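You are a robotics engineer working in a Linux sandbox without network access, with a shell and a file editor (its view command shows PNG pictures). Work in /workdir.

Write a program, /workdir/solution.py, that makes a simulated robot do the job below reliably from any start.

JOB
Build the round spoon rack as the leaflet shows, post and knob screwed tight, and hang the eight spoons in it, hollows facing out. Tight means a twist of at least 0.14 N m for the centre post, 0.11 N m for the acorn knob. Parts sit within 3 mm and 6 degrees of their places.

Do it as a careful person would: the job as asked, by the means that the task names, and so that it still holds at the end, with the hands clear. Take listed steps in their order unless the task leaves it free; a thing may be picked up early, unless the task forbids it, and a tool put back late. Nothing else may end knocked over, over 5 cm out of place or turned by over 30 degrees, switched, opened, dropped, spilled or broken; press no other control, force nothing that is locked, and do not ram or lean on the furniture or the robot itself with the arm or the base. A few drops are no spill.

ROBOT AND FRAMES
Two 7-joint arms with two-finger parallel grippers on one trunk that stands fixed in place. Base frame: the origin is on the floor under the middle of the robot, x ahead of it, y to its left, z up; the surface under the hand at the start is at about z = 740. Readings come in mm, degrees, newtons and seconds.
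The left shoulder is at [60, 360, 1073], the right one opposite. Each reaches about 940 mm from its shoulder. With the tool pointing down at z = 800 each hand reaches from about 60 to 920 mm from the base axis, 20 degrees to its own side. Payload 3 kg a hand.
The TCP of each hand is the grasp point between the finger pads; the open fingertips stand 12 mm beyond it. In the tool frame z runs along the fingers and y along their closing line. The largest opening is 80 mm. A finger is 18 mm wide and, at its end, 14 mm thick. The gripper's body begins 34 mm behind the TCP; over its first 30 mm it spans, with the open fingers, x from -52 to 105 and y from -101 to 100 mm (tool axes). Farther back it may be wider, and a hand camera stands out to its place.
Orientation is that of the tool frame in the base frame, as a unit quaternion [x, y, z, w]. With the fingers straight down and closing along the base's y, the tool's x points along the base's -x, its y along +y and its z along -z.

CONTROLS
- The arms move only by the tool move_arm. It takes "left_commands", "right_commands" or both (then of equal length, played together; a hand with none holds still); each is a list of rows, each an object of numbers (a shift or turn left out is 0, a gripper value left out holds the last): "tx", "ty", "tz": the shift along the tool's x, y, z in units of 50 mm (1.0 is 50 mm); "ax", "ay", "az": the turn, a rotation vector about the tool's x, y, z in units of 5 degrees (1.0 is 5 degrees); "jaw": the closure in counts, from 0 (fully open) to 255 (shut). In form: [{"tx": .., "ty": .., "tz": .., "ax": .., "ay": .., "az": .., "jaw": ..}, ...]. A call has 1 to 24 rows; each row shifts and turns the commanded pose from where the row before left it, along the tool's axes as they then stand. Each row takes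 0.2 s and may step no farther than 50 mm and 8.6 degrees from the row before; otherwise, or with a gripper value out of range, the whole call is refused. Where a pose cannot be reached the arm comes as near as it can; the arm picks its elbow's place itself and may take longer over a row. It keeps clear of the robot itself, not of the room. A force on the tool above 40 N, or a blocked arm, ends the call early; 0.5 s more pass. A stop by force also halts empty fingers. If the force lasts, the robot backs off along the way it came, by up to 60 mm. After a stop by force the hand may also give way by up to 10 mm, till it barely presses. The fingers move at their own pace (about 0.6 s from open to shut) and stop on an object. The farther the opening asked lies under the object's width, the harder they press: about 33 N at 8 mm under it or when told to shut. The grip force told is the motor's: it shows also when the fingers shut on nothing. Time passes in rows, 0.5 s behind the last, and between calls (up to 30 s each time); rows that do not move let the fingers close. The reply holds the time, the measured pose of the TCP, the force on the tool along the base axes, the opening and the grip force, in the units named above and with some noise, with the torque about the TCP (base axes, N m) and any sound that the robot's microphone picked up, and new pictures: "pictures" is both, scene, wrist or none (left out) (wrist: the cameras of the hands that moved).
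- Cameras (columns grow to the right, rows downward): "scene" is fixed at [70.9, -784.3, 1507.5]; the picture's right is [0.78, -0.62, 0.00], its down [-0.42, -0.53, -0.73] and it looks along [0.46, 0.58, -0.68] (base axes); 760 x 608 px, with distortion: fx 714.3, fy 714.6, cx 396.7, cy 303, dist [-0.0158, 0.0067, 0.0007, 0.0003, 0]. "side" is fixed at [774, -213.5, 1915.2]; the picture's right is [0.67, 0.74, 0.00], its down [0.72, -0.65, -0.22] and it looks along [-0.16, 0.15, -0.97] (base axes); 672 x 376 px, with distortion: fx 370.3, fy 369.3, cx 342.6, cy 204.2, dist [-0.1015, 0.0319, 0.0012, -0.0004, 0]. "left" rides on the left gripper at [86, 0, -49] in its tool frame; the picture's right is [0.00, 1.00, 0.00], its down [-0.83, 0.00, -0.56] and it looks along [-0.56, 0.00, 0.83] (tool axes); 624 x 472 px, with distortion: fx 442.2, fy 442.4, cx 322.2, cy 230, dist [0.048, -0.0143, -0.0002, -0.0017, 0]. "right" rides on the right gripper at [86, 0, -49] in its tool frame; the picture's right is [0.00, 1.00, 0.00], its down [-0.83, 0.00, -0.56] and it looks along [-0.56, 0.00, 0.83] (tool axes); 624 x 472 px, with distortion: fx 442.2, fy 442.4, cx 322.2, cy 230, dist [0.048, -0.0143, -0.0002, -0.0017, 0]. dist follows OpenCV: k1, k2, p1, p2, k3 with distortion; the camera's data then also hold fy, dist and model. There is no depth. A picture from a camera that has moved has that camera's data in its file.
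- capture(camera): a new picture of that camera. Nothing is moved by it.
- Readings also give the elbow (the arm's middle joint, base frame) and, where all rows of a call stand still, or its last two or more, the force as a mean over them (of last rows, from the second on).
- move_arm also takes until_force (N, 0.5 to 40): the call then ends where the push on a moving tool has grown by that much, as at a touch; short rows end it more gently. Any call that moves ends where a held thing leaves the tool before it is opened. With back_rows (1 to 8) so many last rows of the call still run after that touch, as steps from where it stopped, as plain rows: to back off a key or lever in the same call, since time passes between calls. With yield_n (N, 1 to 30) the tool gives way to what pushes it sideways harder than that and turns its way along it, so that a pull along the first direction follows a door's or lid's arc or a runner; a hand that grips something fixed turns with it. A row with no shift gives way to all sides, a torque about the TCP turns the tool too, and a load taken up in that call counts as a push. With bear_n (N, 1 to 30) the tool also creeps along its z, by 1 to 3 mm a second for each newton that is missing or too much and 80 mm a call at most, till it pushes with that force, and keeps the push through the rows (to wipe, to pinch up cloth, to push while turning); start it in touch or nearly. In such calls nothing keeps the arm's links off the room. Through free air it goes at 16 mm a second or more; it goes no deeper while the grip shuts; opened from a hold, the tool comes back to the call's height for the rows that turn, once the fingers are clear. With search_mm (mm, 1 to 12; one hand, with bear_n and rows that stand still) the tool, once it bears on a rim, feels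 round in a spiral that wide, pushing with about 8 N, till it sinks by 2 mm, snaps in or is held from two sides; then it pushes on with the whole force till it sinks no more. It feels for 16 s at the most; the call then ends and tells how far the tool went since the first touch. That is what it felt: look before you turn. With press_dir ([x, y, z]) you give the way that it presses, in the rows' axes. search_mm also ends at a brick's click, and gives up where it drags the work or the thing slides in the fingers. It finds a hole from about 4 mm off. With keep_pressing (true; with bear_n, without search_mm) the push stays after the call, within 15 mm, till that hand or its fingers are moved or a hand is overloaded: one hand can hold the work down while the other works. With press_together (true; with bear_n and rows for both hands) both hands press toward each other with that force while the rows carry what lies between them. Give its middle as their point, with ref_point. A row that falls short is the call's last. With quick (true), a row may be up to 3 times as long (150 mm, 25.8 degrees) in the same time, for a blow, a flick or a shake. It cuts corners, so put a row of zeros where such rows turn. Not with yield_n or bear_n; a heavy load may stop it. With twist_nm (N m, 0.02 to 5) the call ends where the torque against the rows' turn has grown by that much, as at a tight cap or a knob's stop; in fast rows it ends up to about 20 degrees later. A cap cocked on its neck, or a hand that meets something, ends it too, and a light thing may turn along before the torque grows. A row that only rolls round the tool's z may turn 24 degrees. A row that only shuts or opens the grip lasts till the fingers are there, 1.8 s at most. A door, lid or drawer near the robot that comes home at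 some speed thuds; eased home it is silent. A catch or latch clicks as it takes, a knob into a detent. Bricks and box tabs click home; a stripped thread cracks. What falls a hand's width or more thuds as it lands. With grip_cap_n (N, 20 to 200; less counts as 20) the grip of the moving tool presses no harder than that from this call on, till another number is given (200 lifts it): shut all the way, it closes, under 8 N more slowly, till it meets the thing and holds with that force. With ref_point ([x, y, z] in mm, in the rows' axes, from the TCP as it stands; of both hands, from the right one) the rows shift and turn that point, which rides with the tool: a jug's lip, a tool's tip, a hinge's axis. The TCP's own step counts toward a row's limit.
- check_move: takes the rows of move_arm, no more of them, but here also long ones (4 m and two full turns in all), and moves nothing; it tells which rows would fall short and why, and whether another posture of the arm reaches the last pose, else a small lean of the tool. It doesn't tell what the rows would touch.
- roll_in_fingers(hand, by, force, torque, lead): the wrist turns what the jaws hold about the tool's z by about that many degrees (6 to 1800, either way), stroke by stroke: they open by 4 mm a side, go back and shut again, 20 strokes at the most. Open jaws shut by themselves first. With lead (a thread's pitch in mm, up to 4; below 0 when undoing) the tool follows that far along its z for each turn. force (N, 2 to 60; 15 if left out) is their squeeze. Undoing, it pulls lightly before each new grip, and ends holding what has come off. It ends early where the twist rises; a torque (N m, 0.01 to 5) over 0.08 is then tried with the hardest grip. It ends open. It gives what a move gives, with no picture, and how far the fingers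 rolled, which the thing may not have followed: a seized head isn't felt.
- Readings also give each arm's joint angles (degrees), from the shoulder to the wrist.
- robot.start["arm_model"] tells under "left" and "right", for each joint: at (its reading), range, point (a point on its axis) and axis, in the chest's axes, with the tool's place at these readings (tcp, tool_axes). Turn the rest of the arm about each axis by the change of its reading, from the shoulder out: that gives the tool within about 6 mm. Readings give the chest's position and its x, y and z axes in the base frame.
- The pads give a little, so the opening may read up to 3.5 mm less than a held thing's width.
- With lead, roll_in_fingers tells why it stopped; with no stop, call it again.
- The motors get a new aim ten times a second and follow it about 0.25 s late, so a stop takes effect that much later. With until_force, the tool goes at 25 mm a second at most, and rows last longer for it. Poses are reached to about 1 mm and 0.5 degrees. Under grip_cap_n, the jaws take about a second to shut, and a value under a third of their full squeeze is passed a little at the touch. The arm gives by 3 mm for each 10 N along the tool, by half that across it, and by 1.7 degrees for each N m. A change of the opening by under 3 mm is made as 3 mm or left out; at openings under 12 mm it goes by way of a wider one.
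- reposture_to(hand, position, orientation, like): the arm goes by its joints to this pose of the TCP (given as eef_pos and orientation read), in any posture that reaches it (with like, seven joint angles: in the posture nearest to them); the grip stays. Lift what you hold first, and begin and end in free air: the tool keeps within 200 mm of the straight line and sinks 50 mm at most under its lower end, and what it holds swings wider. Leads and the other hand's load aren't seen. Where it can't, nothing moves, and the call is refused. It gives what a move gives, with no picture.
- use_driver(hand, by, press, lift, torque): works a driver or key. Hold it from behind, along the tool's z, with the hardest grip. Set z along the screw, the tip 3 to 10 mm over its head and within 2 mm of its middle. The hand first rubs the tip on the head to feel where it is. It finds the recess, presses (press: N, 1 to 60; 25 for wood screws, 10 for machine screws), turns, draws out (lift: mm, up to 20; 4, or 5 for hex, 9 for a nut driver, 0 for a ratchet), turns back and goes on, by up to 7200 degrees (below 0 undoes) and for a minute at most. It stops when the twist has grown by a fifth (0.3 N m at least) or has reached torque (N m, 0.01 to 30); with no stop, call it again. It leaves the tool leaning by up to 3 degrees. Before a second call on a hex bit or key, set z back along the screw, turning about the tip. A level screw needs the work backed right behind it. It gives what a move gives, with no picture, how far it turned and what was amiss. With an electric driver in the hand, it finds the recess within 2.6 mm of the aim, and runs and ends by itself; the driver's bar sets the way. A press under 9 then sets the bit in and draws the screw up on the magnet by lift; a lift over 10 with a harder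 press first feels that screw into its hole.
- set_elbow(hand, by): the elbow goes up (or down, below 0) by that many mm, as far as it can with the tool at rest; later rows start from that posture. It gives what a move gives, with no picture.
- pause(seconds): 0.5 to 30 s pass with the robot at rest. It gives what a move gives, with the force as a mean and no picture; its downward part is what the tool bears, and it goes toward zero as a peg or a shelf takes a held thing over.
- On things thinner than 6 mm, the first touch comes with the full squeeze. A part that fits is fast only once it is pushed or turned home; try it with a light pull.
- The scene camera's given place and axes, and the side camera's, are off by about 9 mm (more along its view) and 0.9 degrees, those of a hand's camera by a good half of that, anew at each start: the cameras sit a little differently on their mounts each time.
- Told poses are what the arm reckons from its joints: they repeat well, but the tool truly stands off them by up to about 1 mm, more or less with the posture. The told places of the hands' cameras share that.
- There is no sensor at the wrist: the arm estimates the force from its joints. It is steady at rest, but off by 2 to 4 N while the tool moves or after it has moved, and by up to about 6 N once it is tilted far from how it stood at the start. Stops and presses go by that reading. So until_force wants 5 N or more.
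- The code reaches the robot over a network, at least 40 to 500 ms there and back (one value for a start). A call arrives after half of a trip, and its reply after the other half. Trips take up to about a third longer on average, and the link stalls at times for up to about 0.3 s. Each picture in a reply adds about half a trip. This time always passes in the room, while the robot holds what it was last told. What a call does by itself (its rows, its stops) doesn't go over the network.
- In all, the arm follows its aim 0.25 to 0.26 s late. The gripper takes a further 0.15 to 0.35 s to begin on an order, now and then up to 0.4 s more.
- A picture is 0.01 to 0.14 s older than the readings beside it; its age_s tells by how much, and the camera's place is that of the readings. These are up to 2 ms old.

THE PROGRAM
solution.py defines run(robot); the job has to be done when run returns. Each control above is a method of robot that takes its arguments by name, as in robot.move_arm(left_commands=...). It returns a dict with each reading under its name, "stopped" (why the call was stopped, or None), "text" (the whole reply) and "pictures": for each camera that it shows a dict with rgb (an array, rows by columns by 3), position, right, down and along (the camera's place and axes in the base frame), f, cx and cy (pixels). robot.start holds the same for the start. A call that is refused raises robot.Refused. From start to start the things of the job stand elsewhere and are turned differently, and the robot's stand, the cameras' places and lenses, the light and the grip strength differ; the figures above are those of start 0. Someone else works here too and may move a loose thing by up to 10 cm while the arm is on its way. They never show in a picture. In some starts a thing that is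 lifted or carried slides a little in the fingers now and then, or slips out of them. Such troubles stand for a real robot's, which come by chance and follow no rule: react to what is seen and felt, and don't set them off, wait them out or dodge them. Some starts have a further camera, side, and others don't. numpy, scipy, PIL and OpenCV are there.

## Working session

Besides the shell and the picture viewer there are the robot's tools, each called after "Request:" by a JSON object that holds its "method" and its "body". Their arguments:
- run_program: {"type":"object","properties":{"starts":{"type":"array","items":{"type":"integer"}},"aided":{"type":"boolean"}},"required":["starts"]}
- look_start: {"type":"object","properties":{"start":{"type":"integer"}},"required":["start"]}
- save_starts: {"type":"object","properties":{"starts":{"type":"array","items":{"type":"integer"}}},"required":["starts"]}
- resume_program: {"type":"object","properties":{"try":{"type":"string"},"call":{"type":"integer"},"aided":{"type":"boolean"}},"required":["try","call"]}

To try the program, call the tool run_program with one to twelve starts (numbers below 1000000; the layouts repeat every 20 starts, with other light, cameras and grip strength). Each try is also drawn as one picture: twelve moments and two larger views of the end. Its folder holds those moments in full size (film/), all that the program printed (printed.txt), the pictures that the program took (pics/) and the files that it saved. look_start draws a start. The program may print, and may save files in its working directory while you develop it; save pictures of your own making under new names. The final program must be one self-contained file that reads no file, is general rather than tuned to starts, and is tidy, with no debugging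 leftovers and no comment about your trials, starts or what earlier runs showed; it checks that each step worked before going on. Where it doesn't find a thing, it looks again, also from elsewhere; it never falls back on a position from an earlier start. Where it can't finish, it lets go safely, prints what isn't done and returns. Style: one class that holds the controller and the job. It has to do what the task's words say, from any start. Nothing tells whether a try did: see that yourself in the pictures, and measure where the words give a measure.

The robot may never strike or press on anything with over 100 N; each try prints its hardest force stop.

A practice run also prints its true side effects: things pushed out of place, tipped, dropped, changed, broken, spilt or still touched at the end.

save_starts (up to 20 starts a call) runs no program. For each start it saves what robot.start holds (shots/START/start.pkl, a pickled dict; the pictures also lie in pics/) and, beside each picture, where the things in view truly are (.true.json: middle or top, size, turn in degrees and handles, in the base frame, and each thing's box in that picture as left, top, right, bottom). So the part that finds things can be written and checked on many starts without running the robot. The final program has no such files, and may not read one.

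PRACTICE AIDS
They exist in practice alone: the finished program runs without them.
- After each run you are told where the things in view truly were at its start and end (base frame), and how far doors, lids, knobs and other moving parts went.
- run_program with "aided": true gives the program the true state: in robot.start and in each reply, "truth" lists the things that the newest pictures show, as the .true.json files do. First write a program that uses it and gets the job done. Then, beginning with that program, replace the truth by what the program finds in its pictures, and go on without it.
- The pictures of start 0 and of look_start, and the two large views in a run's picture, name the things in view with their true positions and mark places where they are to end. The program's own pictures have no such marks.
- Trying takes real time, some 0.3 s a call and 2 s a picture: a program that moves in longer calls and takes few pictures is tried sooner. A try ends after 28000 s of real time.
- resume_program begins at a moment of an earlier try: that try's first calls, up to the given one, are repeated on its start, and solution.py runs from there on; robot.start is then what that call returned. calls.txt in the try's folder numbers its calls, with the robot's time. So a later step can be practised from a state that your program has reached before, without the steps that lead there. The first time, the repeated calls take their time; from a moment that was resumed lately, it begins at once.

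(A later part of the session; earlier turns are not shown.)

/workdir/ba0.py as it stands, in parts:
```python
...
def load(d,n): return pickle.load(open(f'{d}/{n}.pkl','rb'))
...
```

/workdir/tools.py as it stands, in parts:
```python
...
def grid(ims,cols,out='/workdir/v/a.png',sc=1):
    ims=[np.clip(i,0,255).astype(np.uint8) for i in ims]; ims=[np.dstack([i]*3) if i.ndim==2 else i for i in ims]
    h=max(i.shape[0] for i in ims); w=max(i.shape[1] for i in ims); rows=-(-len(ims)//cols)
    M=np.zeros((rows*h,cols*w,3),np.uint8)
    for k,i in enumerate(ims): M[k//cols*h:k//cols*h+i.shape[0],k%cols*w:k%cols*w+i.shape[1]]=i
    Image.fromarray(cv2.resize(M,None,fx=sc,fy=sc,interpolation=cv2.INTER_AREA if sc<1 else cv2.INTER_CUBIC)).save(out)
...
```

```bash
cd /workdir && cat src/15_parts.py src/20_vision.py
```

```text
# ---------------------------------------------------------------- the parts, each with z along its axis

def turned(*profile):
    """Convex pieces of a turned part from (height, radius) pairs."""
    rings = [ring(radius, 48 if radius > 20 else 24) + height * Z for height, radius in profile]
    return [np.r_[low, high] for low, high in zip(rings, rings[1:])]


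def brick(xs, ys, zs):
    return np.array(list(product(xs, ys, zs)), float)


def part(name, pieces, shade, marks=(), mark=None):
    """Marks are small spots of another hue; mark gives the way the hue differs and their radius."""
    return Record(name=name, pieces=pieces, shade=shade, marks=np.reshape(marks, (-1, 3)), mark=mark)


NAIL, DIAMOND = (-1, 2.2), (1, 2.1)
HALF_SPINDLE = [(0, 2.5), (1.5, 3.5), (10, 3.5), (10, 6.5), (13, 6.5), (17, 4.8), (28, 6.2), (33, 5), (36, 6.5)]
BOWL = np.concatenate([ring(1, 32) @ np.array([[0, 18, 0], [0, 0, 28], [0, 0, 0]]) * size + [depth, 0, 128.5]
                       for depth, size in ((3, 1), (0, 0.96), (-4, 0.78), (-7, 0.4))])

FOOT = part("foot", turned((0, 65), (6, 65), (30, 18), (118, 18), (120, 21.5), (125, 21.5)), "red")
WHEEL = part("wheel", turned((0, 96), (12, 96)), "red",
             np.r_[ring(32, 16), ring(66, 16), ring(82, 8, 22.5)] + 12 * Z, NAIL)
CROWN = part("crown", turned((0, 61), (10, 61)), "red", ring(32, 16) + 10 * Z, NAIL)
POST = part("post", turned((0, 14), (13, 14), (17.5, 10.8), (23, 13), (29, 10.8), (33, 14), (43, 14),
                           (43, 3.7), (73, 3.7)), "wood")
KNOB = part("knob", turned((0, 14), (15, 14), (18, 8), (23, 11.3), (27, 12), (32, 10), (41, 2)), "wood")
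SPINDLE = part("spindle", turned(*HALF_SPINDLE, *[(76 - z, r) for z, r in HALF_SPINDLE[::-1]]), "pale")
# A spoon's origin is the end of its handle, and its hollow faces along x.
SPOON = part("spoon", [brick((-3, 3), (-5.5, 5.5), (0, 102)), brick((-5, 5), (-9, 9), (91.5, 97)), BOWL], "pale",
             [(3, 0, z) for z in (26, 38, 50, 62)], DIAMOND)
BLOCK = part("block", [brick((-82, 82), (-40, 40), (0, 16))], "wood")
LEAFLET = part("leaflet", [brick((0, 3), (-195, 195), (0, 310)) @ turn(Y, 22).T], "paper")


# ---------------------------------------------------------------- pictures

def ramp(value, low, high):
    return np.clip((value - low) / (high - low), 0, 1)


def table_colour(pictures):
    """The colour of the table top: the bluest large area of the pictures."""
    colours = np.concatenate([cv2.blur(p["rgb"], (5, 5))[::6, ::6].reshape(-1, 3) for p in pictures]) + 4.0
    blueness = colours[:, 2] / colours[:, 0]
    return np.median(colours[blueness > np.percentile(blueness, 60)], 0)


def place_camera(picture, mount):
    """The camera of a picture; mount (shift and turn in its own axes) corrects the told place."""
    axes = Rotation.from_matrix(np.array([picture["right"], picture["down"], picture["along"]]).T).as_matrix()
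    matrix = np.array([[picture["f"], 0, picture["cx"]], [0, picture["fy"], picture["cy"]], [0, 0, 1]])
    return Record(picture=picture, matrix=matrix, dist=np.array(picture["dist"], float),
                  position=picture["position"] + axes @ mount[:3], axes=axes @ turn(mount[3:], 1))


def read_view(picture, mount, table):
    """A camera with its picture's colours, taken against the table's, down to the fingertips."""
    view = place_camera(picture, mount)
    told = place_camera(picture, np.zeros(6))
    tool = told.axes @ np.array([Y, -X, Z]) @ turn(Y, PLUMB)
    rows = int(project(view, told.position + tool @ ([9, 0, 12] - LENS))[1]) - 6
    colour = ((cv2.GaussianBlur(picture["rgb"].astype(np.float32), (0, 0), 0.8) + 4) / table)[:rows]
    bare = colour[..., 0] < 1.17 * colour[..., 2]
    if bare.mean() > 0.15:
        colour /= np.median(colour[bare][::7], 0)
    red, green, blue = np.log(colour).transpose(2, 0, 1)
    wood, hue = ramp(red - blue, 0.5, 0.7), red - 2 * green + blue
    view.colour = colour.astype(np.float32)
    view.shades = {name: shade.astype(np.float32) for name, shade in dict(
        wood=wood, red=wood * ramp(hue, 0.02, 0.1), pale=wood * ramp(hue, 0.15, 0.05) * ramp(red, -0.15, 0.15),
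        table=ramp(red - blue, 0.3, 0.15), paper=ramp(red - blue, 0.15, 0.3)).items()}
    return view


def project(view, points):
    local = (points - view.position) @ view.axes
    x, y = np.moveaxis(local[..., :2] / np.maximum(local[..., 2:], 1), -1, 0)
    k1, k2, p1, p2, _ = view.dist
    r2 = np.minimum(x * x + y * y, 2)
    swell = 1 + k1 * r2 + k2 * r2 * r2
    bent = np.stack([x * swell + 2 * p1 * x * y + p2 * (r2 + 2 * x * x),
                     y * swell + 2 * p2 * x * y + p1 * (r2 + 2 * y * y)], -1)
    return bent * np.diag(view.matrix)[:2] + view.matrix[:2, 2]


def on_level(view, pixels, height):
    """Where the rays through pixels meet a level plane."""
    if not len(pixels):
        return np.zeros((0, 3))
    flat = cv2.undistortPoints(np.array(pixels, float).reshape(-1, 1, 2), view.matrix, view.dist)[:, 0]
    rays = np.c_[flat, np.ones(len(flat))] @ view.axes.T
    return view.position + rays * ((height - view.position[2]) / rays[:, 2:])


def pixels_per_mm(view, points):
    return view.matrix[0, 0] / np.maximum((points - view.position) @ view.axes[:, 2], 30)


def in_sight(view, pixels, margin=3):
    return np.all((pixels >= margin) & (pixels < np.array(view.colour.shape[1::-1]) - margin), -1)


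def sample(image, pixels):
    grid = np.float32(pixels).reshape(len(pixels), -1, 2)
    values = cv2.remap(image, grid, None, cv2.INTER_LINEAR, borderMode=cv2.BORDER_REPLICATE)
    return values.reshape(pixels.shape[:-1] + image.shape[2:])


def placed(points, pose):
    return points @ pose[1].T + pose[0]


def disc(radius):
    return cv2.getStructuringElement(cv2.MORPH_ELLIPSE, (2 * int(radius) + 1,) * 2)


# ---------------------------------------------------------------- finding parts

def level_maps(views, height, middle, reach, cell):
    """The shades as on a level plane, each cell from the view that sees it most steeply."""
    steps = [np.arange(-extent, extent + cell, cell) for extent in np.broadcast_to(reach, 2)]
    places = np.stack(np.broadcast_arrays(middle[0] + steps[0][:, None], middle[1] + steps[1], height), -1)
    slant = np.full(places.shape[:2], 1.5)
    maps = {name: np.zeros(slant.shape, np.float32) for name in views[0].shades}
    for view in views:
        pixels = project(view, places)
        own = length((places - view.position)[..., :2]) / abs(view.position[2] - height)
        better = in_sight(view, pixels) & (own < slant)
        slant[better] = own[better]
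        for name, shade in view.shades.items():
            maps[name][better] = sample(shade, pixels)[better]
    return places, maps


def candidates(shape, views, rests, middle, reach, count=3, cell=2.0):
    """The best places (score, pose) for a part around the middle; rests are the (height, axes) it may lie in."""
    level = rests[0][0] + (np.concatenate(shape.pieces) @ rests[0][1][2]).mean() * (shape is not FOOT and shape is not LEAFLET)
    size = int(max(length((piece @ rests[0][1].T)[:, :2]).max() for piece in shape.pieces) / cell) + 6
    places, maps = level_maps(views, level, middle, np.add(reach, size * cell), cell)
    own = maps[shape.shade]
    around = maps["table"] + 0.6 * np.maximum(maps["wood"] - own, 0)
    scores = []
    for _, axes in rests:
        inside = np.zeros((2 * size + 1,) * 2, np.uint8)
        for piece in shape.pieces:
            corners = np.int32(16 * ((piece @ axes.T)[:, 1::-1] / cell + size))
            cv2.fillConvexPoly(inside, cv2.convexHull(corners), 1, shift=4)
        band = cv2.dilate(inside, disc(3)) - inside
        inside -= cv2.erode(inside, disc(8))
        scores.append(sum(cv2.matchTemplate(shade, np.float32(mask) / mask.sum(), cv2.TM_CCORR)
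                          for shade, mask in ((own, inside), (around, band))) - 1)
    scores, places, found = np.array(scores), places[size:-size, size:-size], []
    centres = np.array([(axes @ np.concatenate(shape.pieces).mean(0))[:2] for _, axes in rests])
    for _ in range(count):
        rest, row, column = np.unravel_index(scores.argmax(), scores.shape)
        found.append((scores[rest, row, column], (np.r_[places[row, column, :2], rests[rest][0]], rests[rest][1])))
        for other, centre in enumerate(centres):
            scores[other][length(places[..., :2] + centre - centres[rest] - places[row, column, :2]) < 24] = -1
    return found


def spots(view, mark, scale):
    """Pixels of the spots that look like a mark at so many pixels a mm."""
    sign, radius = mark[0], mark[1] * scale
    colour = cv2.GaussianBlur(view.colour, (0, 0), max(0.4, radius / 5))
    hue = sign * (colour @ np.float32([1, -2, 1])) / cv2.GaussianBlur(colour.mean(2), (0, 0), 2 * radius)
    lift = cv2.morphologyEx(hue, cv2.MORPH_TOPHAT, disc(1.7 * radius + 1))
    peak = cv2.dilate(lift, disc(2 * radius))
    mask = ndimage.binary_fill_holes((lift > 0.45 * peak) & (peak > 0.2))
    _, _, stats, centres = cv2.connectedComponentsWithStats(np.uint8(mask))
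    wide, high, area = stats[:, 2:].T
    fitting = (area > 0.6 * radius ** 2) & (area < 9 * radius ** 2) & (area > 0.42 * wide * high)
    return centres[fitting & in_sight(view, centres, 1.3 * radius)]


def nail_pattern(shape, view, height, near, within):
    """The level pose of a wheel that most of the nails in a view agree on, or None."""
    top = np.r_[near[:2], height + shape.marks[0, 2]]
    seen = on_level(view, spots(view, shape.mark, pixels_per_mm(view, top)), top[2])[:, :2]
    best = 5, None
    for heading in np.arange(0, 45, 1.5):
        votes = (seen[:, None] - (shape.marks @ turn(Z, heading).T)[:, :2]).reshape(-1, 2)
        votes = votes[length(votes - near[:2]) < within]
        if len(votes):
            backing = cKDTree(votes).query_ball_point(votes, 2.2, return_length=True)
            if backing.max() > best[0]:
                best = backing.max(), (np.r_[votes[backing.argmax()], height], turn(Z, heading))
    return best[1]


def mark_ties(shape, pose, view, gate):
    """Marks of the part, and the pixels of spots within the gate (mm) of where they should show."""
    points = placed(shape.marks, pose)
    pixels, scale = project(view, points), pixels_per_mm(view, points)
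    shown = in_sight(view, pixels, 4)
    seen = spots(view, shape.mark, np.median(scale[shown])) if shown.any() else []
    if not len(seen):
        return np.zeros((0, 3)), np.zeros((0, 2))
    gaps = cdist(pixels, seen)
    tied = shown & (gaps.min(1) < gate * scale + 0.5) & (gaps.argmin(0)[gaps.argmin(1)] == np.arange(len(pixels)))
    return shape.marks[tied], seen[gaps.argmin(1)[tied]]


def outline(shape, pose, view):
    """Points of the part that lie on its outline in a view, with their pixels and outward normals."""
    found, walls = [], []
    for piece in shape.pieces:
        pixels = project(view, placed(piece, pose))
        order = cv2.convexHull(np.float32(pixels), returnPoints=False)[:, 0]
        sides = np.roll(pixels[order], -1, 0) - pixels[order]
        normals = sides[:, ::-1] * [1, -1] / (length(sides)[:, None] + 1e-9)
        walls.append((normals, (normals * pixels[order]).sum(1)))
        ends = np.r_[0, np.cumsum(length(sides))]
        side, share = np.divmod(np.interp(np.arange(1, min(ends[-1], 6000), 3), ends, np.arange(len(ends))), 1)
        side, share = side.astype(int), share[:, None]
        found.append(np.c_[piece[order[side]] * (1 - share) + piece[np.roll(order, -1)[side]] * share, normals[side]])
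    points, normals = np.hsplit(np.concatenate(found), [3])
    pixels = project(view, placed(points, pose))
    keep = in_sight(view, pixels, 5)
    for wall, offset in walls:
        keep &= ((pixels + normals) @ wall.T > offset).any(1)
    return points[keep], pixels[keep], normals[keep]


def edge_ties(shape, pose, view, gate):
    """Outline points with their normals and the pixel of the part's edge within the gate (mm) of each."""
    points, pixels, normals = outline(shape, pose, view)
    if not len(points):
        return points, normals, pixels, np.zeros(0)
    reach = max(2.5, gate * np.median(pixels_per_mm(view, placed(points, pose))))
    steps = np.arange(-reach - 2, reach + 2.1, 0.5)
    across = pixels[:, None] + normals[:, None] * steps[:, None]
    colour, shade = sample(view.colour, across), sample(view.shades[shape.shade], across)
    change = (colour[:, 5:-3] - colour[:, 3:-5]) / colour.mean((1, 2), keepdims=True)
    change = length(change - 0.7 * change.mean(2, keepdims=True))
    likely = change * (0.2 + shade[:, :-8]) * (1.2 - shade[:, 8:]) / (1 + (steps[4:-4] / reach) ** 2)
    best = steps[4:-4][likely.argmax(1)]
    weight = (change * (np.abs(steps[4:-4] - best[:, None]) < 1.6)) ** 2 + 1e-12
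    offset = (weight * steps[4:-4]).sum(1) / weight.sum(1)
    return points, normals, pixels + normals * offset[:, None], ramp(likely.max(1), 0.01, 0.05)


def fit(shape, pose, views, play, frame=np.eye(3), gate=4.0, edges=True):
    """Moves a pose till the part's marks and outline lie on those in the views.

    play tells how far it may be off, as shifts and turns along the frame's axes. Gives the pose,
    the number of marks that were met and the share of the outline that was.
    """
    def moved(change):
        return pose[0] + frame @ (change[:3] * play[:3]), turn(frame @ (change[3:] * play[3:]), 1) @ pose[1]

    def misses(change):
        at = moved(change)
        return ([project(view, placed(points, at)) - pixels for view, points, pixels in marks],
                [((project(view, placed(points, at)) - pixels) * normals).sum(1)
                 for view, points, normals, pixels, _ in lines])

    def residuals(change):
        mark_misses, line_misses = misses(change)
        return np.concatenate([miss.ravel() for miss in mark_misses] + [0.3 * change] +
                              [miss * line[4] * 0.5 for miss, line in zip(line_misses, lines)])

    play, change = np.array(play, float), np.zeros(6)
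    for width in (gate, gate / 2, min(gate / 2, 1.5), 1.0):
        marks = [(view, *mark_ties(shape, moved(change), view, width)) for view in views if shape.mark]
        lines = [(view, *edge_ties(shape, moved(change), view, width)) for view in views if edges]
        change = least_squares(residuals, change, loss="cauchy", f_scale=0.4 * width, max_nfev=15).x
    mark_misses, line_misses = misses(change)
    met = [line[4] * (np.abs(miss) < 0.8 + 0.25 * pixels_per_mm(line[0], pose[0])) for miss, line in zip(line_misses, lines)]
    met = np.concatenate(met + [[0]])
    return Record(pose=moved(change), marks=sum((length(miss) < 2).sum() for miss in mark_misses),
                  outline=met.mean())
```

```bash
cd /workdir && cat src/30_motion.py src/x_survey.py src/x_common.py src/x1.py; cat tools.py; cat /tmp/t.py
```

```text
class Trouble(Exception):
    """A step did not work."""


class RackBuilder:
    """The controller of both arms and the job."""

    def __init__(self, robot):
        self.robot = robot
        self.now = robot.start
        self.arm = {hand: read_arm(robot.start, hand) for hand in HANDS}
        self.aim = {hand: self.pose(hand) for hand in HANDS}
        self.mount = {hand: np.zeros(6) for hand in HANDS}
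        self.load = {hand: [] for hand in HANDS}
        self.solids = {}
        self.random = np.random.default_rng(0)

    # ------------------------------------------------------------ readings and plain moves

    def pose(self, hand):
        return np.array(self.now[hand + "_eef_pos"]), Rotation.from_quat(self.now[hand + "_orientation"]).as_matrix()

    def posture(self, hand):
        return np.array(self.now[hand + "_joint angles"])

    def width(self, hand):
        return self.now[hand + "_width"]

    def force(self, hand):
        return np.array(self.now[hand + "_contact_force"])

    def send(self, hand, rows, **options):
        """Plays rows on one hand and tells whether they ran to their end."""
        for first in range(0, len(rows), 24):
            self.now = self.robot.move_arm(**{hand + "_commands": rows[first:first + 24]}, **options)
            if self.now["stopped"]:
                return False
        return True

    def move(self, hand, position=None, axes=None, step=45.0, rest=0, **options):
        """Moves the tool in a straight line, step mm a row, and tells whether it got through."""
        start, start_axes = self.aim[hand]
        position = start if position is None else np.array(position, float)
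        axes = start_axes if axes is None else axes
        swing = Rotation.from_matrix(start_axes.T @ axes).as_rotvec(degrees=True)
        count = max(1, int(np.ceil(max(length(position - start) / step, length(swing) / 8))))
        rows = []
        for row in range(count):
            frame = start_axes @ turn(swing, row / count)
            values = np.r_[(position - start) @ frame / 50, swing / 5] / count
            rows.append(dict(zip(("tx", "ty", "tz", "ax", "ay", "az"), values.tolist())))
        through = self.send(hand, rows + [{}] * rest, **options)
        self.keep_aim(hand, position, axes)
        return through

    def keep_aim(self, hand, position, axes):
        """Takes the pose as the commanded one, but the measured pose where that lies far from it."""
        true_position, true_axes = self.pose(hand)
        askew = np.degrees(Rotation.from_matrix(axes.T @ true_axes).magnitude())
        self.aim[hand] = (position if length(true_position - position) < 2.5 else true_position,
                          axes if askew < 1.5 else true_axes)

    def shift(self, hand, offset, **options):
        return self.move(hand, self.aim[hand][0] + offset, **options)

    def settle(self, hand, position, axes=None, step=10.0, within=0.35):
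        """Moves to a pose and works off what the friction of the joints leaves."""
        self.move(hand, position, axes, step=step, rest=1)
        for _ in range(3):
            miss = position - self.pose(hand)[0]
            if length(miss * [1, 1, 0.5]) < within or self.now["stopped"]:
                break
            self.shift(hand, miss, step=step, rest=1)
        return length(position - self.pose(hand)[0]) < 2

    def jaws(self, hand, width):
        self.send(hand, [{"jaw": float(np.clip(255 * (1 - width / 80), 0, 255))}])
        return self.width(hand)

    def look(self, hand):
        return read_view(self.robot.capture(camera=hand)["pictures"][hand], self.mount[hand])

    # ------------------------------------------------------------ ways through the room

    def fingers(self, opening):
        return [(0, side * (opening / 2 + 7), z, 9) for side in (-1, 1) for z in (3, -14, -30)]

    def clearance(self, hand, postures, extra=(), ignore=()):
        """The least gap in each posture to the table, the things on it, the trunk and the other arm."""
        centres, radii = body_balls(self.arm[hand], postures, extra)
        gaps = np.minimum(centres[..., 2] - TABLE, distance_to(drum([-30, 0], 190, 0, 1800), centres))
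        for name, solids in self.solids.items():
            if name not in ignore:
                for solid in solids:
                    gaps = np.minimum(gaps, distance_to(solid, centres))
        other = OTHER[hand]
        if other not in ignore:
            carried = self.fingers(self.width(other)) + self.load[other]
            (others,), other_radii = body_balls(self.arm[other], self.posture(other)[None], carried)
            apart = cdist(centres.reshape(-1, 3), others) - other_radii
            gaps = np.minimum(gaps, apart.min(1).reshape(gaps.shape))
        return (gaps - radii).min(1)

    def rate(self, hand, options, extra=(), ignore=(), least=4.0, tries=10):
        """Ranks options (cost, poses) by how well the arm can pass through their poses in straight lines.

        Gives (cost, number of the option, first posture) for each one that is in reach and clear.
        """
        arm, here = self.arm[hand], self.posture(hand)
        count = len(options) * tries
        seeds = arm.at + self.random.normal(size=(count, 7)) * [30, 20, 40, 20, 50, 25, 0]
        seeds[:, 6] = self.random.uniform(arm.low[6], arm.high[6], count)
        seeds[::tries] = here
        postures = np.clip(seeds, arm.low, arm.high)
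        cost = np.repeat([float(option[0]) for option in options], tries)
        for leg in range(len(options[0][1])):
            positions, axes = (np.repeat([option[1][leg][part] for option in options], tries, 0) for part in (0, 1))
            postures, miss = solve_postures(arm, positions, axes, postures, *((12,) if leg else (40, 0.5)))
            if not leg:
                first = postures
                cost += np.abs(first - here) @ [3, 3, 2, 2, 1, 1, 0.5] / 200 + (first[:, 2] / 60) ** 2
            room = np.minimum(postures - arm.low, arm.high - postures).min(1)
            gap = self.clearance(hand, postures, extra, ignore)
            cost += np.maximum(0, 25 - room) ** 2 / 100 + np.maximum(0, 30 - gap) ** 2 / 100
            cost[(miss > 1) | (room < 4) | (gap < least)] = np.inf
        best = cost.reshape(-1, tries).argmin(1) + tries * np.arange(len(options))
        return sorted(((cost[i], i // tries, first[i]) for i in best if np.isfinite(cost[i])), key=lambda r: r[0])

    def reach(self, hand, options, **limits):
        """Takes the hand to the first pose of the best option, whose number it gives."""
        for _ in range(2):
            for _, number, posture in self.rate(hand, options, **limits)[:4]:
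                if self.travel(hand, posture, options[number][1][0]):
                    return number
        raise Trouble(f"the {hand} hand finds no way to {np.round(options[0][1][-1][0])}")

    def route(self, hand, goal):
        """Postures between which the joints can go straight from here to the goal, or None."""
        arm, here = self.arm[hand], self.posture(hand)
        carried = self.fingers(self.width(hand)) + self.load[hand]
        ends = np.minimum(25, self.clearance(hand, np.array([here, goal]), carried) - 2)

        def clear(a, b):
            way = np.linspace(a, b, int(np.abs(b - a).max() / 3) + 3)
            tcp = tool_poses(arm, np.r_[[here, goal], way])[0]
            gone = length(tcp[2:, None] - tcp[:2])
            return np.all(self.clearance(hand, way, carried) >= np.minimum(25, (ends + gone / 8).min(1)))

        def span(*stops):
            return length(np.diff([here, *stops, goal], axis=0) * [3, 3, 2, 2, 1, 1, 0.5]).sum()

        if clear(here, goal):
            return [goal]
        count = 150
        around = here + (goal - here) * self.random.choice([0, 0.25, 0.5, 0.75, 1], (count, 1))
        positions, axes = tool_poses(arm, around)
        positions += self.random.uniform([-1, -0.6, 0], [0.3, 0.6, 1.2], (count, 3)) * self.random.uniform(40, 300, (count, 1))
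        stops = solve_postures(arm, positions, axes, around, 12)[0]
        stops = np.clip(stops, arm.low + 6, arm.high - 6)
        stops = sorted(stops[self.clearance(hand, stops, carried) > 30], key=span)[:70]
        early, late = [], []
        for stop in stops:
            before, after = clear(here, stop), clear(stop, goal)
            if before and after:
                return [stop, goal]
            early += [stop] * bool(before)
            late += [stop] * bool(after)
        for a, b in sorted(product(early, late), key=lambda pair: span(*pair))[:150]:
            if clear(a, b):
                return [a, b, goal]
        return None

    def travel(self, hand, goal, pose):
        """Goes to a posture and its pose by a clear route, and tells whether it got there."""
        arm, stops = self.arm[hand], self.route(hand, goal)
        if stops is None:
            return False
        while stops:
            here = self.posture(hand)
            positions, axes = tool_poses(arm, np.linspace(here, stops[0], 9))
            bulge = length(positions - np.linspace(positions[0], positions[-1], 9)).max()
            if bulge < 60 and positions[:, 2].min() > min(positions[[0, -1], 2]) - 30:
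                position, orientation = pose if len(stops) == 1 else (positions[-1], axes[-1])
                try:
                    self.now = self.robot.reposture_to(
                        hand=hand, position=np.array(position, float).tolist(), like=stops[0].tolist(),
                        orientation=Rotation.from_matrix(orientation).as_quat().tolist())
                except self.robot.Refused:
                    if np.abs(stops[0] - here).max() < 20:
                        return False
                else:
                    self.keep_aim(hand, position, orientation)
                    if self.now["stopped"]:
                        return False
                    stops.pop(0)
                    continue
            stops.insert(0, (here + stops[0]) / 2)
        return True

    def park(self, hand):
        self.reach(hand, [(0, [(np.array([330, 560 if hand == LEFT else -560, 1150.0]), facing(0))])])

    def peer(self, hand, target, distance, headings=(0,), leans=(34, 24, 14, 4)):
        self.reach(hand, [(abs(lean - leans[0]) / 5 + abs(wrapped(heading - headings[0])) / 20, [viewpoint(np.array(target, float), distance, heading, lean)])
                          for heading in headings for lean in leans])
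        return self.look(hand)

def run(robot):
    b=RackBuilder(robot)
    b.park(LEFT)
    for hand,ys in((RIGHT,(-200,-520)),(LEFT,(350,50))):
        for y,xs in zip(ys,((420,740),(740,420))):
            for x in xs:
                b.peer(hand,[x,y,TABLE],490,(0,-20,20))
        b.park(hand)

import pickle
np.set_printoptions(precision=1,suppress=True,linewidth=200)
def begin(robot):
    print('model' , 'arm_model' in robot.start)
    if 'arm_model' not in robot.start: robot.start['arm_model']=pickle.load(open('/workdir/shots/0/start.pkl','rb'))['arm_model']
    b=RackBuilder(robot); b.mount={'right':np.r_[2.02,-1.39,15.85,0.116,-0.984,0.32],'left':np.r_[2.69,-1.22,6.38,-0.3,-0.29,0.31]}
    b.solids={'rack':[drum([692,-95],98,740,877),drum([692,-95],63,740,965)],'leaf':[box([900,-95,880],[80,200,150])]}
    return b
def show(b,h,tag=''):
    r=b.now; print(tag,h[0],b.pose(h)[0],'F',b.force(h),'T',r[h+'_wrist_torque'],'w',b.width(h),'q',np.round(b.posture(h)).astype(int),r['time'],r['stopped'] or '',r.get('sound') or '')
def cap(b,c,name):
    pickle.dump(b.robot.capture(camera=c)['pictures'][c],open(name+'.pkl','wb'))
def run(robot):
    b=begin(robot); L,R=HANDS
    H=np.array([480,100,930.]); HB=facing(-120,-90); RB=facing(-120); g=H+[0,0,128.5-70+5]
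    b.load[L]=[(x,0,0,20) for x in(-70,-30,30,60)]
    b.reach(L,[(0,[(H,HB)])]); show(b,L); cap(b,L,'a5'); b.jaws(R,56)
    b.reach(R,[(0,[(g+[0,0,100],RB),(g+[0,0,60],RB)])]); show(b,R); cap(b,R,'a6'); cap(b,'scene','a7')
    b.move(R,g+[0,0,45],step=15); cap(b,R,'a8'); b.settle(R,g); cap(b,R,'a9'); cap(b,L,'a10'); show(b,R); show(b,L)
    b.jaws(R,0); show(b,R); show(b,L); b.jaws(L,40); b.move(L,H-HB[:,2]*150); cap(b,R,'a11'); cap(b,L,'a12'); show(b,R)
import json,glob,pickle,sys,os,time
from PIL import Image
for f in ('00_head','10_geom','15_parts','20_vision'): exec(open(f'/workdir/src/{f}.py').read())
np.set_printoptions(precision=2,suppress=True,linewidth=200)
def pic(f):
    f=f.replace('.png','').replace('.json','')
    d={k:np.array(v) if isinstance(v,list) else v for k,v in json.load(open(f+'.json')).items()}; d['rgb']=np.array(Image.open(f+'.png').convert('RGB')); d['file']=f; return d
def pics(run,cam='*'):
    fs=sorted(glob.glob(f'/workdir/runs/{run}/pics/*_{cam}.png'),key=lambda f:int(os.path.basename(f).split('_')[0]))
    return [pic(f) for f in fs if f.endswith(('left.png','right.png')) and not os.path.basename(f).startswith('000')]
def grid(ims,cols,out='/workdir/v/a.png',sc=1):
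    ims=[np.clip(i,0,255).astype(np.uint8) for i in ims]; ims=[np.dstack([i]*3) if i.ndim==2 else i for i in ims]
    h=max(i.shape[0] for i in ims); w=max(i.shape[1] for i in ims); rows=-(-len(ims)//cols)
    M=np.zeros((rows*h,cols*w,3),np.uint8)
    for k,i in enumerate(ims): M[k//cols*h:k//cols*h+i.shape[0],k%cols*w:k%cols*w+i.shape[1]]=i
    Image.fromarray(cv2.resize(M,None,fx=sc,fy=sc,interpolation=cv2.INTER_AREA if sc<1 else cv2.INTER_CUBIC)).save(out)
def draw(view,items,S=1,crop=None,gamma=1):
    im=cv2.resize(np.clip(255*(view.picture['rgb']/255.)**gamma,0,255).astype(np.uint8),None,fx=S,fy=S,interpolation=cv2.INTER_CUBIC)
    for shape,pose in items:
        _,px,_=outline(shape,pose,view)
        for p in px: cv2.circle(im,tuple(((p*S+(S-1)/2)*16).astype(int)),8 if S<3 else 16,(0,255,0),-1,cv2.LINE_AA,4)
        for p in project(view,placed(shape.marks,pose)):
            if abs(p).max()<3000: cv2.circle(im,tuple(((p*S+(S-1)/2)*16).astype(int)),16,(0,255,255),-1,cv2.LINE_AA,4)
    if crop is not None:
        c=np.concatenate([outline(sh,po,view)[1] for sh,po in items]); 
        if len(c):
            lo=np.maximum(0,(c.min(0)-crop)*S).astype(int); hi=((c.max(0)+crop)*S).astype(int); im=im[lo[1]:hi[1],lo[0]:hi[0]]
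    return im
D0={'right':np.r_[2.02,-1.39,15.85,0.116,-0.984,0.32],'left':np.r_[2.69,-1.22,6.38,-0.3,-0.29,0.31]}
def lying(height,step=10): return [(height,turn(Z,h)@turn(Y,90)) for h in range(0,360,step)]
exec(open('/workdir/tools.py').read())
ims=[]
for s in map(int,sys.argv[1:]):
    P=pics(f'019_start{s}'); T=[table_colour(P[:4])]*4+[table_colour(P[4:])]*4
    t=time.time(); V=[read_view(p,np.zeros(6),c) for p,c in zip(P,T)]
    items=[]; out=[]
    for sh,rests,n,cell in ((WHEEL,[(740,np.eye(3))],2,3),(CROWN,[(740,np.eye(3))],3,3),(FOOT,[(740,np.eye(3))],3,3),(POST,lying(754),2,2),(KNOB,lying(754,15),3,2),
            (BLOCK,[(740,turn(Z,h)) for h in range(0,180,6)],2,3),(SPOON,[(758,turn(Z,h)@turn(Y,90)@turn(Z,180)) for h in range(0,360,5)],9,2),(LEAFLET,[(740,turn(Z,h)) for h in range(-40,41,4)],1,4)):
        t=time.time(); C=candidates(sh,V,rests,[560,-100],[380,680],n,cell)
        print(s,sh.name,round(time.time()-t,1),[(round(float(c[0]),2),c[1][0][:2].astype(int).tolist()) for c in C])
        items+=[(sh,c[1]) for c in C[:8 if sh is SPOON else 2 if sh is FOOT else 1]]
    pl,maps=level_maps(V,750,[560,-100],[420,720],2)
    im=np.dstack([maps['red']+maps['pale'],maps['pale']+0.4*maps['paper'],maps['table']*.7+0.4*maps['paper']])*220; im=np.clip(im,0,255).astype(np.uint8).copy()
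    for sh,po in items:
        for pc in sh.pieces: cv2.polylines(im,[cv2.convexHull(np.int32(((placed(pc,po)-pl[0,0])/2)[:,1::-1]))],True,(0,255,255),1)
    ims.append(im)
grid(ims,2,sc=1.3)
```

```bash
cd /workdir && sed -i 's|np.float32(mask) / mask.sum()|np.float32(mask / mask.sum())|' src/20_vision.py && python3 /tmp/t.py 100 101 103 106
```

```text
100 wheel 0.2 [(0.64, [702, -321]), (0.26, [726, -321])]
100 crown 0.1 [(0.69, [564, -579]), (0.41, [693, -114]), (0.33, [693, -90])]
100 foot 0.1 [(0.78, [564, -579]), (0.58, [693, -102]), (0.26, [750, -321])]
100 post 1.0 [(0.69, [586, 42]), (0.45, [562, -104])]
100 knob 0.9 [(0.69, [562, -106]), (0.54, [584, 38]), (0.4, [618, 182])]
100 block 0.5 [(0.8, [510, -288]), (0.51, [513, -264])]
100 spoon 6.1 [(0.66, [470, 150]), (0.63, [480, 92]), (0.59, [462, 208]), (0.59, [452, 264]), (0.55, [686, 202]), (0.54, [720, 248]), (0.53, [756, 294]), (0.38, [438, 204]), (0.38, [456, 90])]
100 leaflet 0.2 [(0.41, [620, -216])]
101 wheel 0.1 [(0.63, [525, -318]), (0.25, [549, -315])]
101 crown 0.1 [(0.75, [366, -525]), (0.59, [468, -24]), (0.24, [468, -48])]
101 foot 0.1 [(0.83, [366, -525]), (0.74, [468, -27]), (0.23, [561, -339])]
101 post 1.0 [(0.68, [274, -12]), (0.43, [618, 140])]
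101 knob 0.9 [(0.63, [326, -150]), (0.48, [274, -12]), (0.4, [586, 186])]
101 block 0.5 [(0.74, [321, -285]), (0.49, [324, -261])]
101 spoon 5.9 [(0.66, [468, 144]), (0.6, [280, 286]), (0.6, [286, 116]), (0.59, [484, 314]), (0.59, [476, 254]), (0.59, [282, 228]), (0.59, [284, 174]), (0.46, [474, 202]), (0.4, [260, 174])]
101 leaflet 0.2 [(0.45, [288, -400])]
103 wheel 0.1 [(0.65, [738, -333]), (0.24, [714, -336])]
103 crown 0.1 [(0.75, [501, -537]), (0.56, [660, -108]), (0.23, [720, -294])]
103 foot 0.1 [(0.81, [501, -537]), (0.7, [663, -108]), (0.24, [708, -360])]
103 post 1.0 [(0.68, [620, 28]), (0.43, [586, 172])]
103 knob 0.9 [(0.55, [502, -26]), (0.52, [620, 26]), (0.4, [780, 164])]
103 block 0.5 [(0.83, [468, -285]), (0.52, [462, -309])]
103 spoon 6.3 [(0.54, [618, 102]), (0.53, [440, 136]), (0.52, [414, 310]), (0.52, [632, 282]), (0.51, [628, 224]), (0.5, [626, 166]), (0.48, [424, 258]), (0.46, [432, 200]), (0.37, [416, 134])]
103 leaflet 0.2 [(0.43, [672, -256])]
106 wheel 0.1 [(0.71, [642, -375]), (0.25, [621, -363])]
106 crown 0.1 [(0.69, [471, -564]), (0.45, [555, -171]), (0.25, [534, -183])]
106 foot 0.1 [(0.83, [471, -564]), (0.77, [552, -174]), (0.24, [687, -381])]
106 post 1.0 [(0.56, [670, -44]), (0.43, [712, 96])]
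106 knob 0.9 [(0.62, [460, -108]), (0.42, [666, -40]), (0.4, [542, 290])]
106 block 0.5 [(0.75, [390, -252]), (0.54, [390, -276])]
106 spoon 6.3 [(0.66, [562, 100]), (0.64, [568, 158]), (0.59, [570, 218]), (0.59, [574, 276]), (0.57, [388, 106]), (0.56, [390, 162]), (0.52, [392, 282]), (0.51, [388, 230]), (0.39, [656, 92])]
106 leaflet 0.2 [(0.42, [528, -308])]
```

View /workdir/v/a.png

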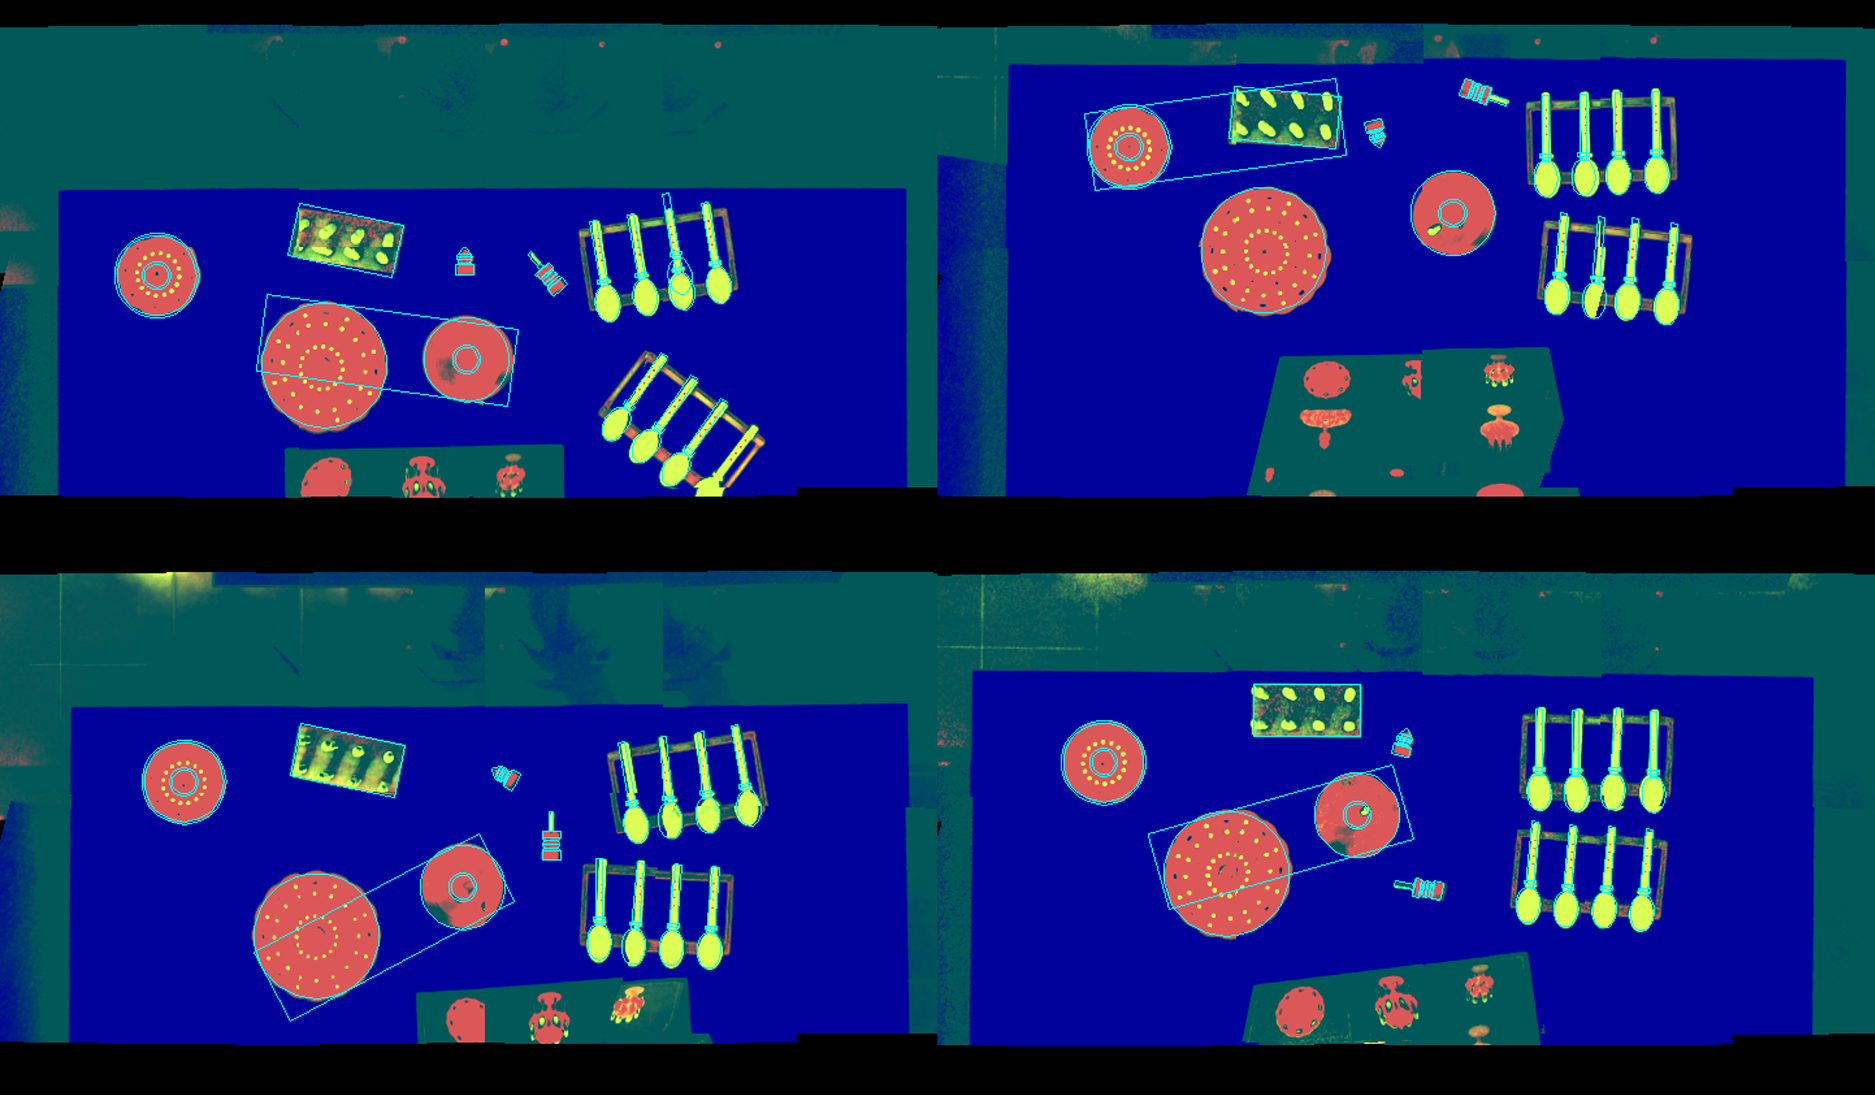

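```bash
cd /workdir && ls runs; for r in 002 003 004 006 010 012 014 015 016 017 020; do echo $r $(ls runs/${r}_start0/*.pkl | xargs -n1 basename); done; cat shots/0/pics/000_scene.true.json 2>/dev/null | head -c 3000; ls shots/0 shots/0/pics
```

```text
002_start0
003_start0
004_start0
005_start0
006_start0
007_start0
008_start0
009_start0
010_start0
011_start0
012_start0
013_start0
014_start0
015_start0
016_start0
017_start0
018_start100
018_start101
019_start100
019_start101
019_start102
019_start103
019_start104
019_start105
019_start106
019_start107
019_start108
019_start109
020_start0
002 crown.pkl knob.pkl leaf.pkl leaf00.pkl leaf01.pkl leaf02.pkl leaf10.pkl leaf11.pkl leaf12.pkl post.pkl spind.pkl spoon.pkl wheel.pkl
003 c0.pkl c1.pkl c2.pkl f0.pkl f1.pkl k0.pkl k1.pkl p0.pkl p1.pkl s0.pkl s1.pkl sp0.pkl sp1.pkl sp2.pkl sp3.pkl w0.pkl w1.pkl w2.pkl w3.pkl w4.pkl w5.pkl w6.pkl w7.pkl
004 a0.pkl a1.pkl a10.pkl a11.pkl a2.pkl a3.pkl a4.pkl a5.pkl a6.pkl a7.pkl a8.pkl a9.pkl
006 b1.pkl b2.pkl b3.pkl b4.pkl b5.pkl b6.pkl b7.pkl b8.pkl
010 s0a.pkl s0b.pkl s0c.pkl s0d.pkl s0e.pkl s0f.pkl s1a.pkl s1b.pkl s1c.pkl s1d.pkl s1e.pkl s1f.pkl side.pkl w.pkl
012 cr.pkl cr1.pkl cr2.pkl ring.pkl sc.pkl
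014 cr.pkl cr1.pkl cr2.pkl e.pkl ring.pkl
015 a.pkl b.pkl c.pkl
016 cr.pkl cr1.pkl cr2.pkl e.pkl ring.pkl
017 a0.pkl a1.pkl a2.pkl a3.pkl a4.pkl
020 a10.pkl a11.pkl a12.pkl a5.pkl a6.pkl a7.pkl a8.pkl a9.pkl
{"time_s": 0.0, "things": [{"name": "spoon rack foot", "centre": [692.0, -95.0, 819.0], "size": [130.0, 130.0, 159.0], "yaw": 74.0, "tilt": 0, "foot_top_z": [740.0, 899.0], "box": [386, 182, 466, 292]}, {"name": "large spoon wheel", "centre": [703.0, -312.0, 753.0], "size": [196.0, 196.0, 26.0], "yaw": -96.0, "tilt": 0, "foot_top_z": [740.0, 766.0], "box": [460, 286, 597, 386]}, {"name": "small crown wheel", "centre": [563.0, -565.0, 751.0], "size": [126.0, 126.0, 22.0], "yaw": 16.0, "tilt": 0, "foot_top_z": [740.0, 762.0], "box": [546, 457, 658, 557]}, {"name": "boxwood spindle", "centre": [498.0, -210.0, 784.0], "size": [13.0, 13.0, 76.0], "yaw": -99.0, "tilt": 0, "foot_top_z": [746.0, 822.0], "box": [369, 317, 379, 355]}, {"name": "boxwood spindle", "centre": [491.0, -252.0, 784.0], "size": [13.0, 13.0, 76.0], "yaw": -99.0, "tilt": 0, "foot_top_z": [746.0, 822.0], "box": [384, 337, 394, 375]}, {"name": "boxwood spindle", "centre": [484.0, -293.0, 784.0], "size": [13.0, 13.0, 76.0], "yaw": -99.0, "tilt": 0, "foot_top_z": [746.0, 822.0], "box": [399, 357, 409, 395]}, {"name": "boxwood spindle", "centre": [478.0, -335.0, 784.0], "size": [13.0, 13.0, 76.0], "yaw": -99.0, "tilt": 0, "foot_top_z": [746.0, 822.0], "box": [415, 379, 427, 418]}, {"name": "boxwood spindle", "centre": [541.0, -218.0, 784.0], "size": [13.0, 13.0, 76.0], "yaw": -99.0, "tilt": 0, "foot_top_z": [746.0, 822.0], "box": [397, 306, 407, 344]}, {"name": "boxwood spindle", "centre": [535.0, -259.0, 784.0], "size": [13.0, 13.0, 76.0], "yaw": -99.0, "tilt": 0, "foot_top_z": [746.0, 822.0], "box": [412,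 325, 422, 364]}, {"name": "boxwood spindle", "centre": [528.0, -300.0, 784.0], "size": [13.0, 13.0, 76.0], "yaw": -99.0, "tilt": 0, "foot_top_z": [746.0, 822.0], "box": [428, 345, 439, 384]}, {"name": "boxwood spindle", "centre": [521.0, -342.0, 784.0], "size": [13.0, 13.0, 76.0], "yaw": -99.0, "tilt": 0, "foot_top_z": [746.0, 822.0], "box": [444, 366, 456, 405]}, {"name": "boxwood spoon", "centre": [529.0, 280.0, 756.0], "size": [36.0, 13.0, 156.0], "yaw": -81.0, "tilt": 90, "foot_top_z": [750.0, 762.0], "box": [187, 171, 259, 211]}, {"name": "boxwood spoon", "centre": [538.0, 223.0, 756.0], "size": [36.0, 13.0, 156.0], "yaw": -81.0, "tilt": 90, "foot_top_z": [750.0, 762.0], "box": [207, 183, 279, 224]}, {"name": "boxwood spoon", "centre": [547.0, 165.0, 756.0], "size": [36.0, 13.0, 156.0], "yaw": -81.0, "tilt": 90, "foot_top_z": [750.0, 762.0], "box": [227, 195, 300, 238]}, {"name": "boxwood spoon", "centre": [555.0, 108.0, 756.0], "size": [36.0, 13.0, 156.0], "yaw": -81.0, "tilt": 90, "foot_top_z": [750.0, 762.0], "box": [249, 208, 323, 253]}, {"name": "boxwood spoon", "centre": [853.0, 296.0, 756.0], "size": [36.0, 13.0, 156.0], "yaw": -127.0, "tilt": 90, "foot_top_z": [750.0, 762.0], "box": [323, 130, 369, 136]}]}shots/0:
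pics
start.pkl

shots/0/pics:
000_left.json
000_left.png
000_left.true.json
000_right.json
000_right.png
000_right.true.json
000_scene.json
000_scene.png
000_scene.true.json
000_side.json
000_side.png
000_side.true.json
```

```bash
cd /workdir && cat >> tools.py <<'EOF'
def pk(run,name):
    d=pickle.load(open(f'/workdir/runs/{run}_start0/{name}.pkl','rb')); return d
EOF
cat > /tmp/t.py <<'EOF'
exec(open('/workdir/tools.py').read())
ims=[]
for r,n in [('003',x) for x in 'f0 f1 k0 k1 p0 p1 s0 s1 sp0 sp1 sp2 sp3'.split()]+[('002','leaf'),('020','a11'),('020','a12'),('016','ring')]:
    d=pk(r,n); im=d['rgb'].copy(); cv2.putText(im,r+n,(10,30),0,1,(255,255,0),2); ims.append(im)
grid(ims,4,sc=0.75)
EOF
python3 /tmp/t.py
```

```text
(no output)
```

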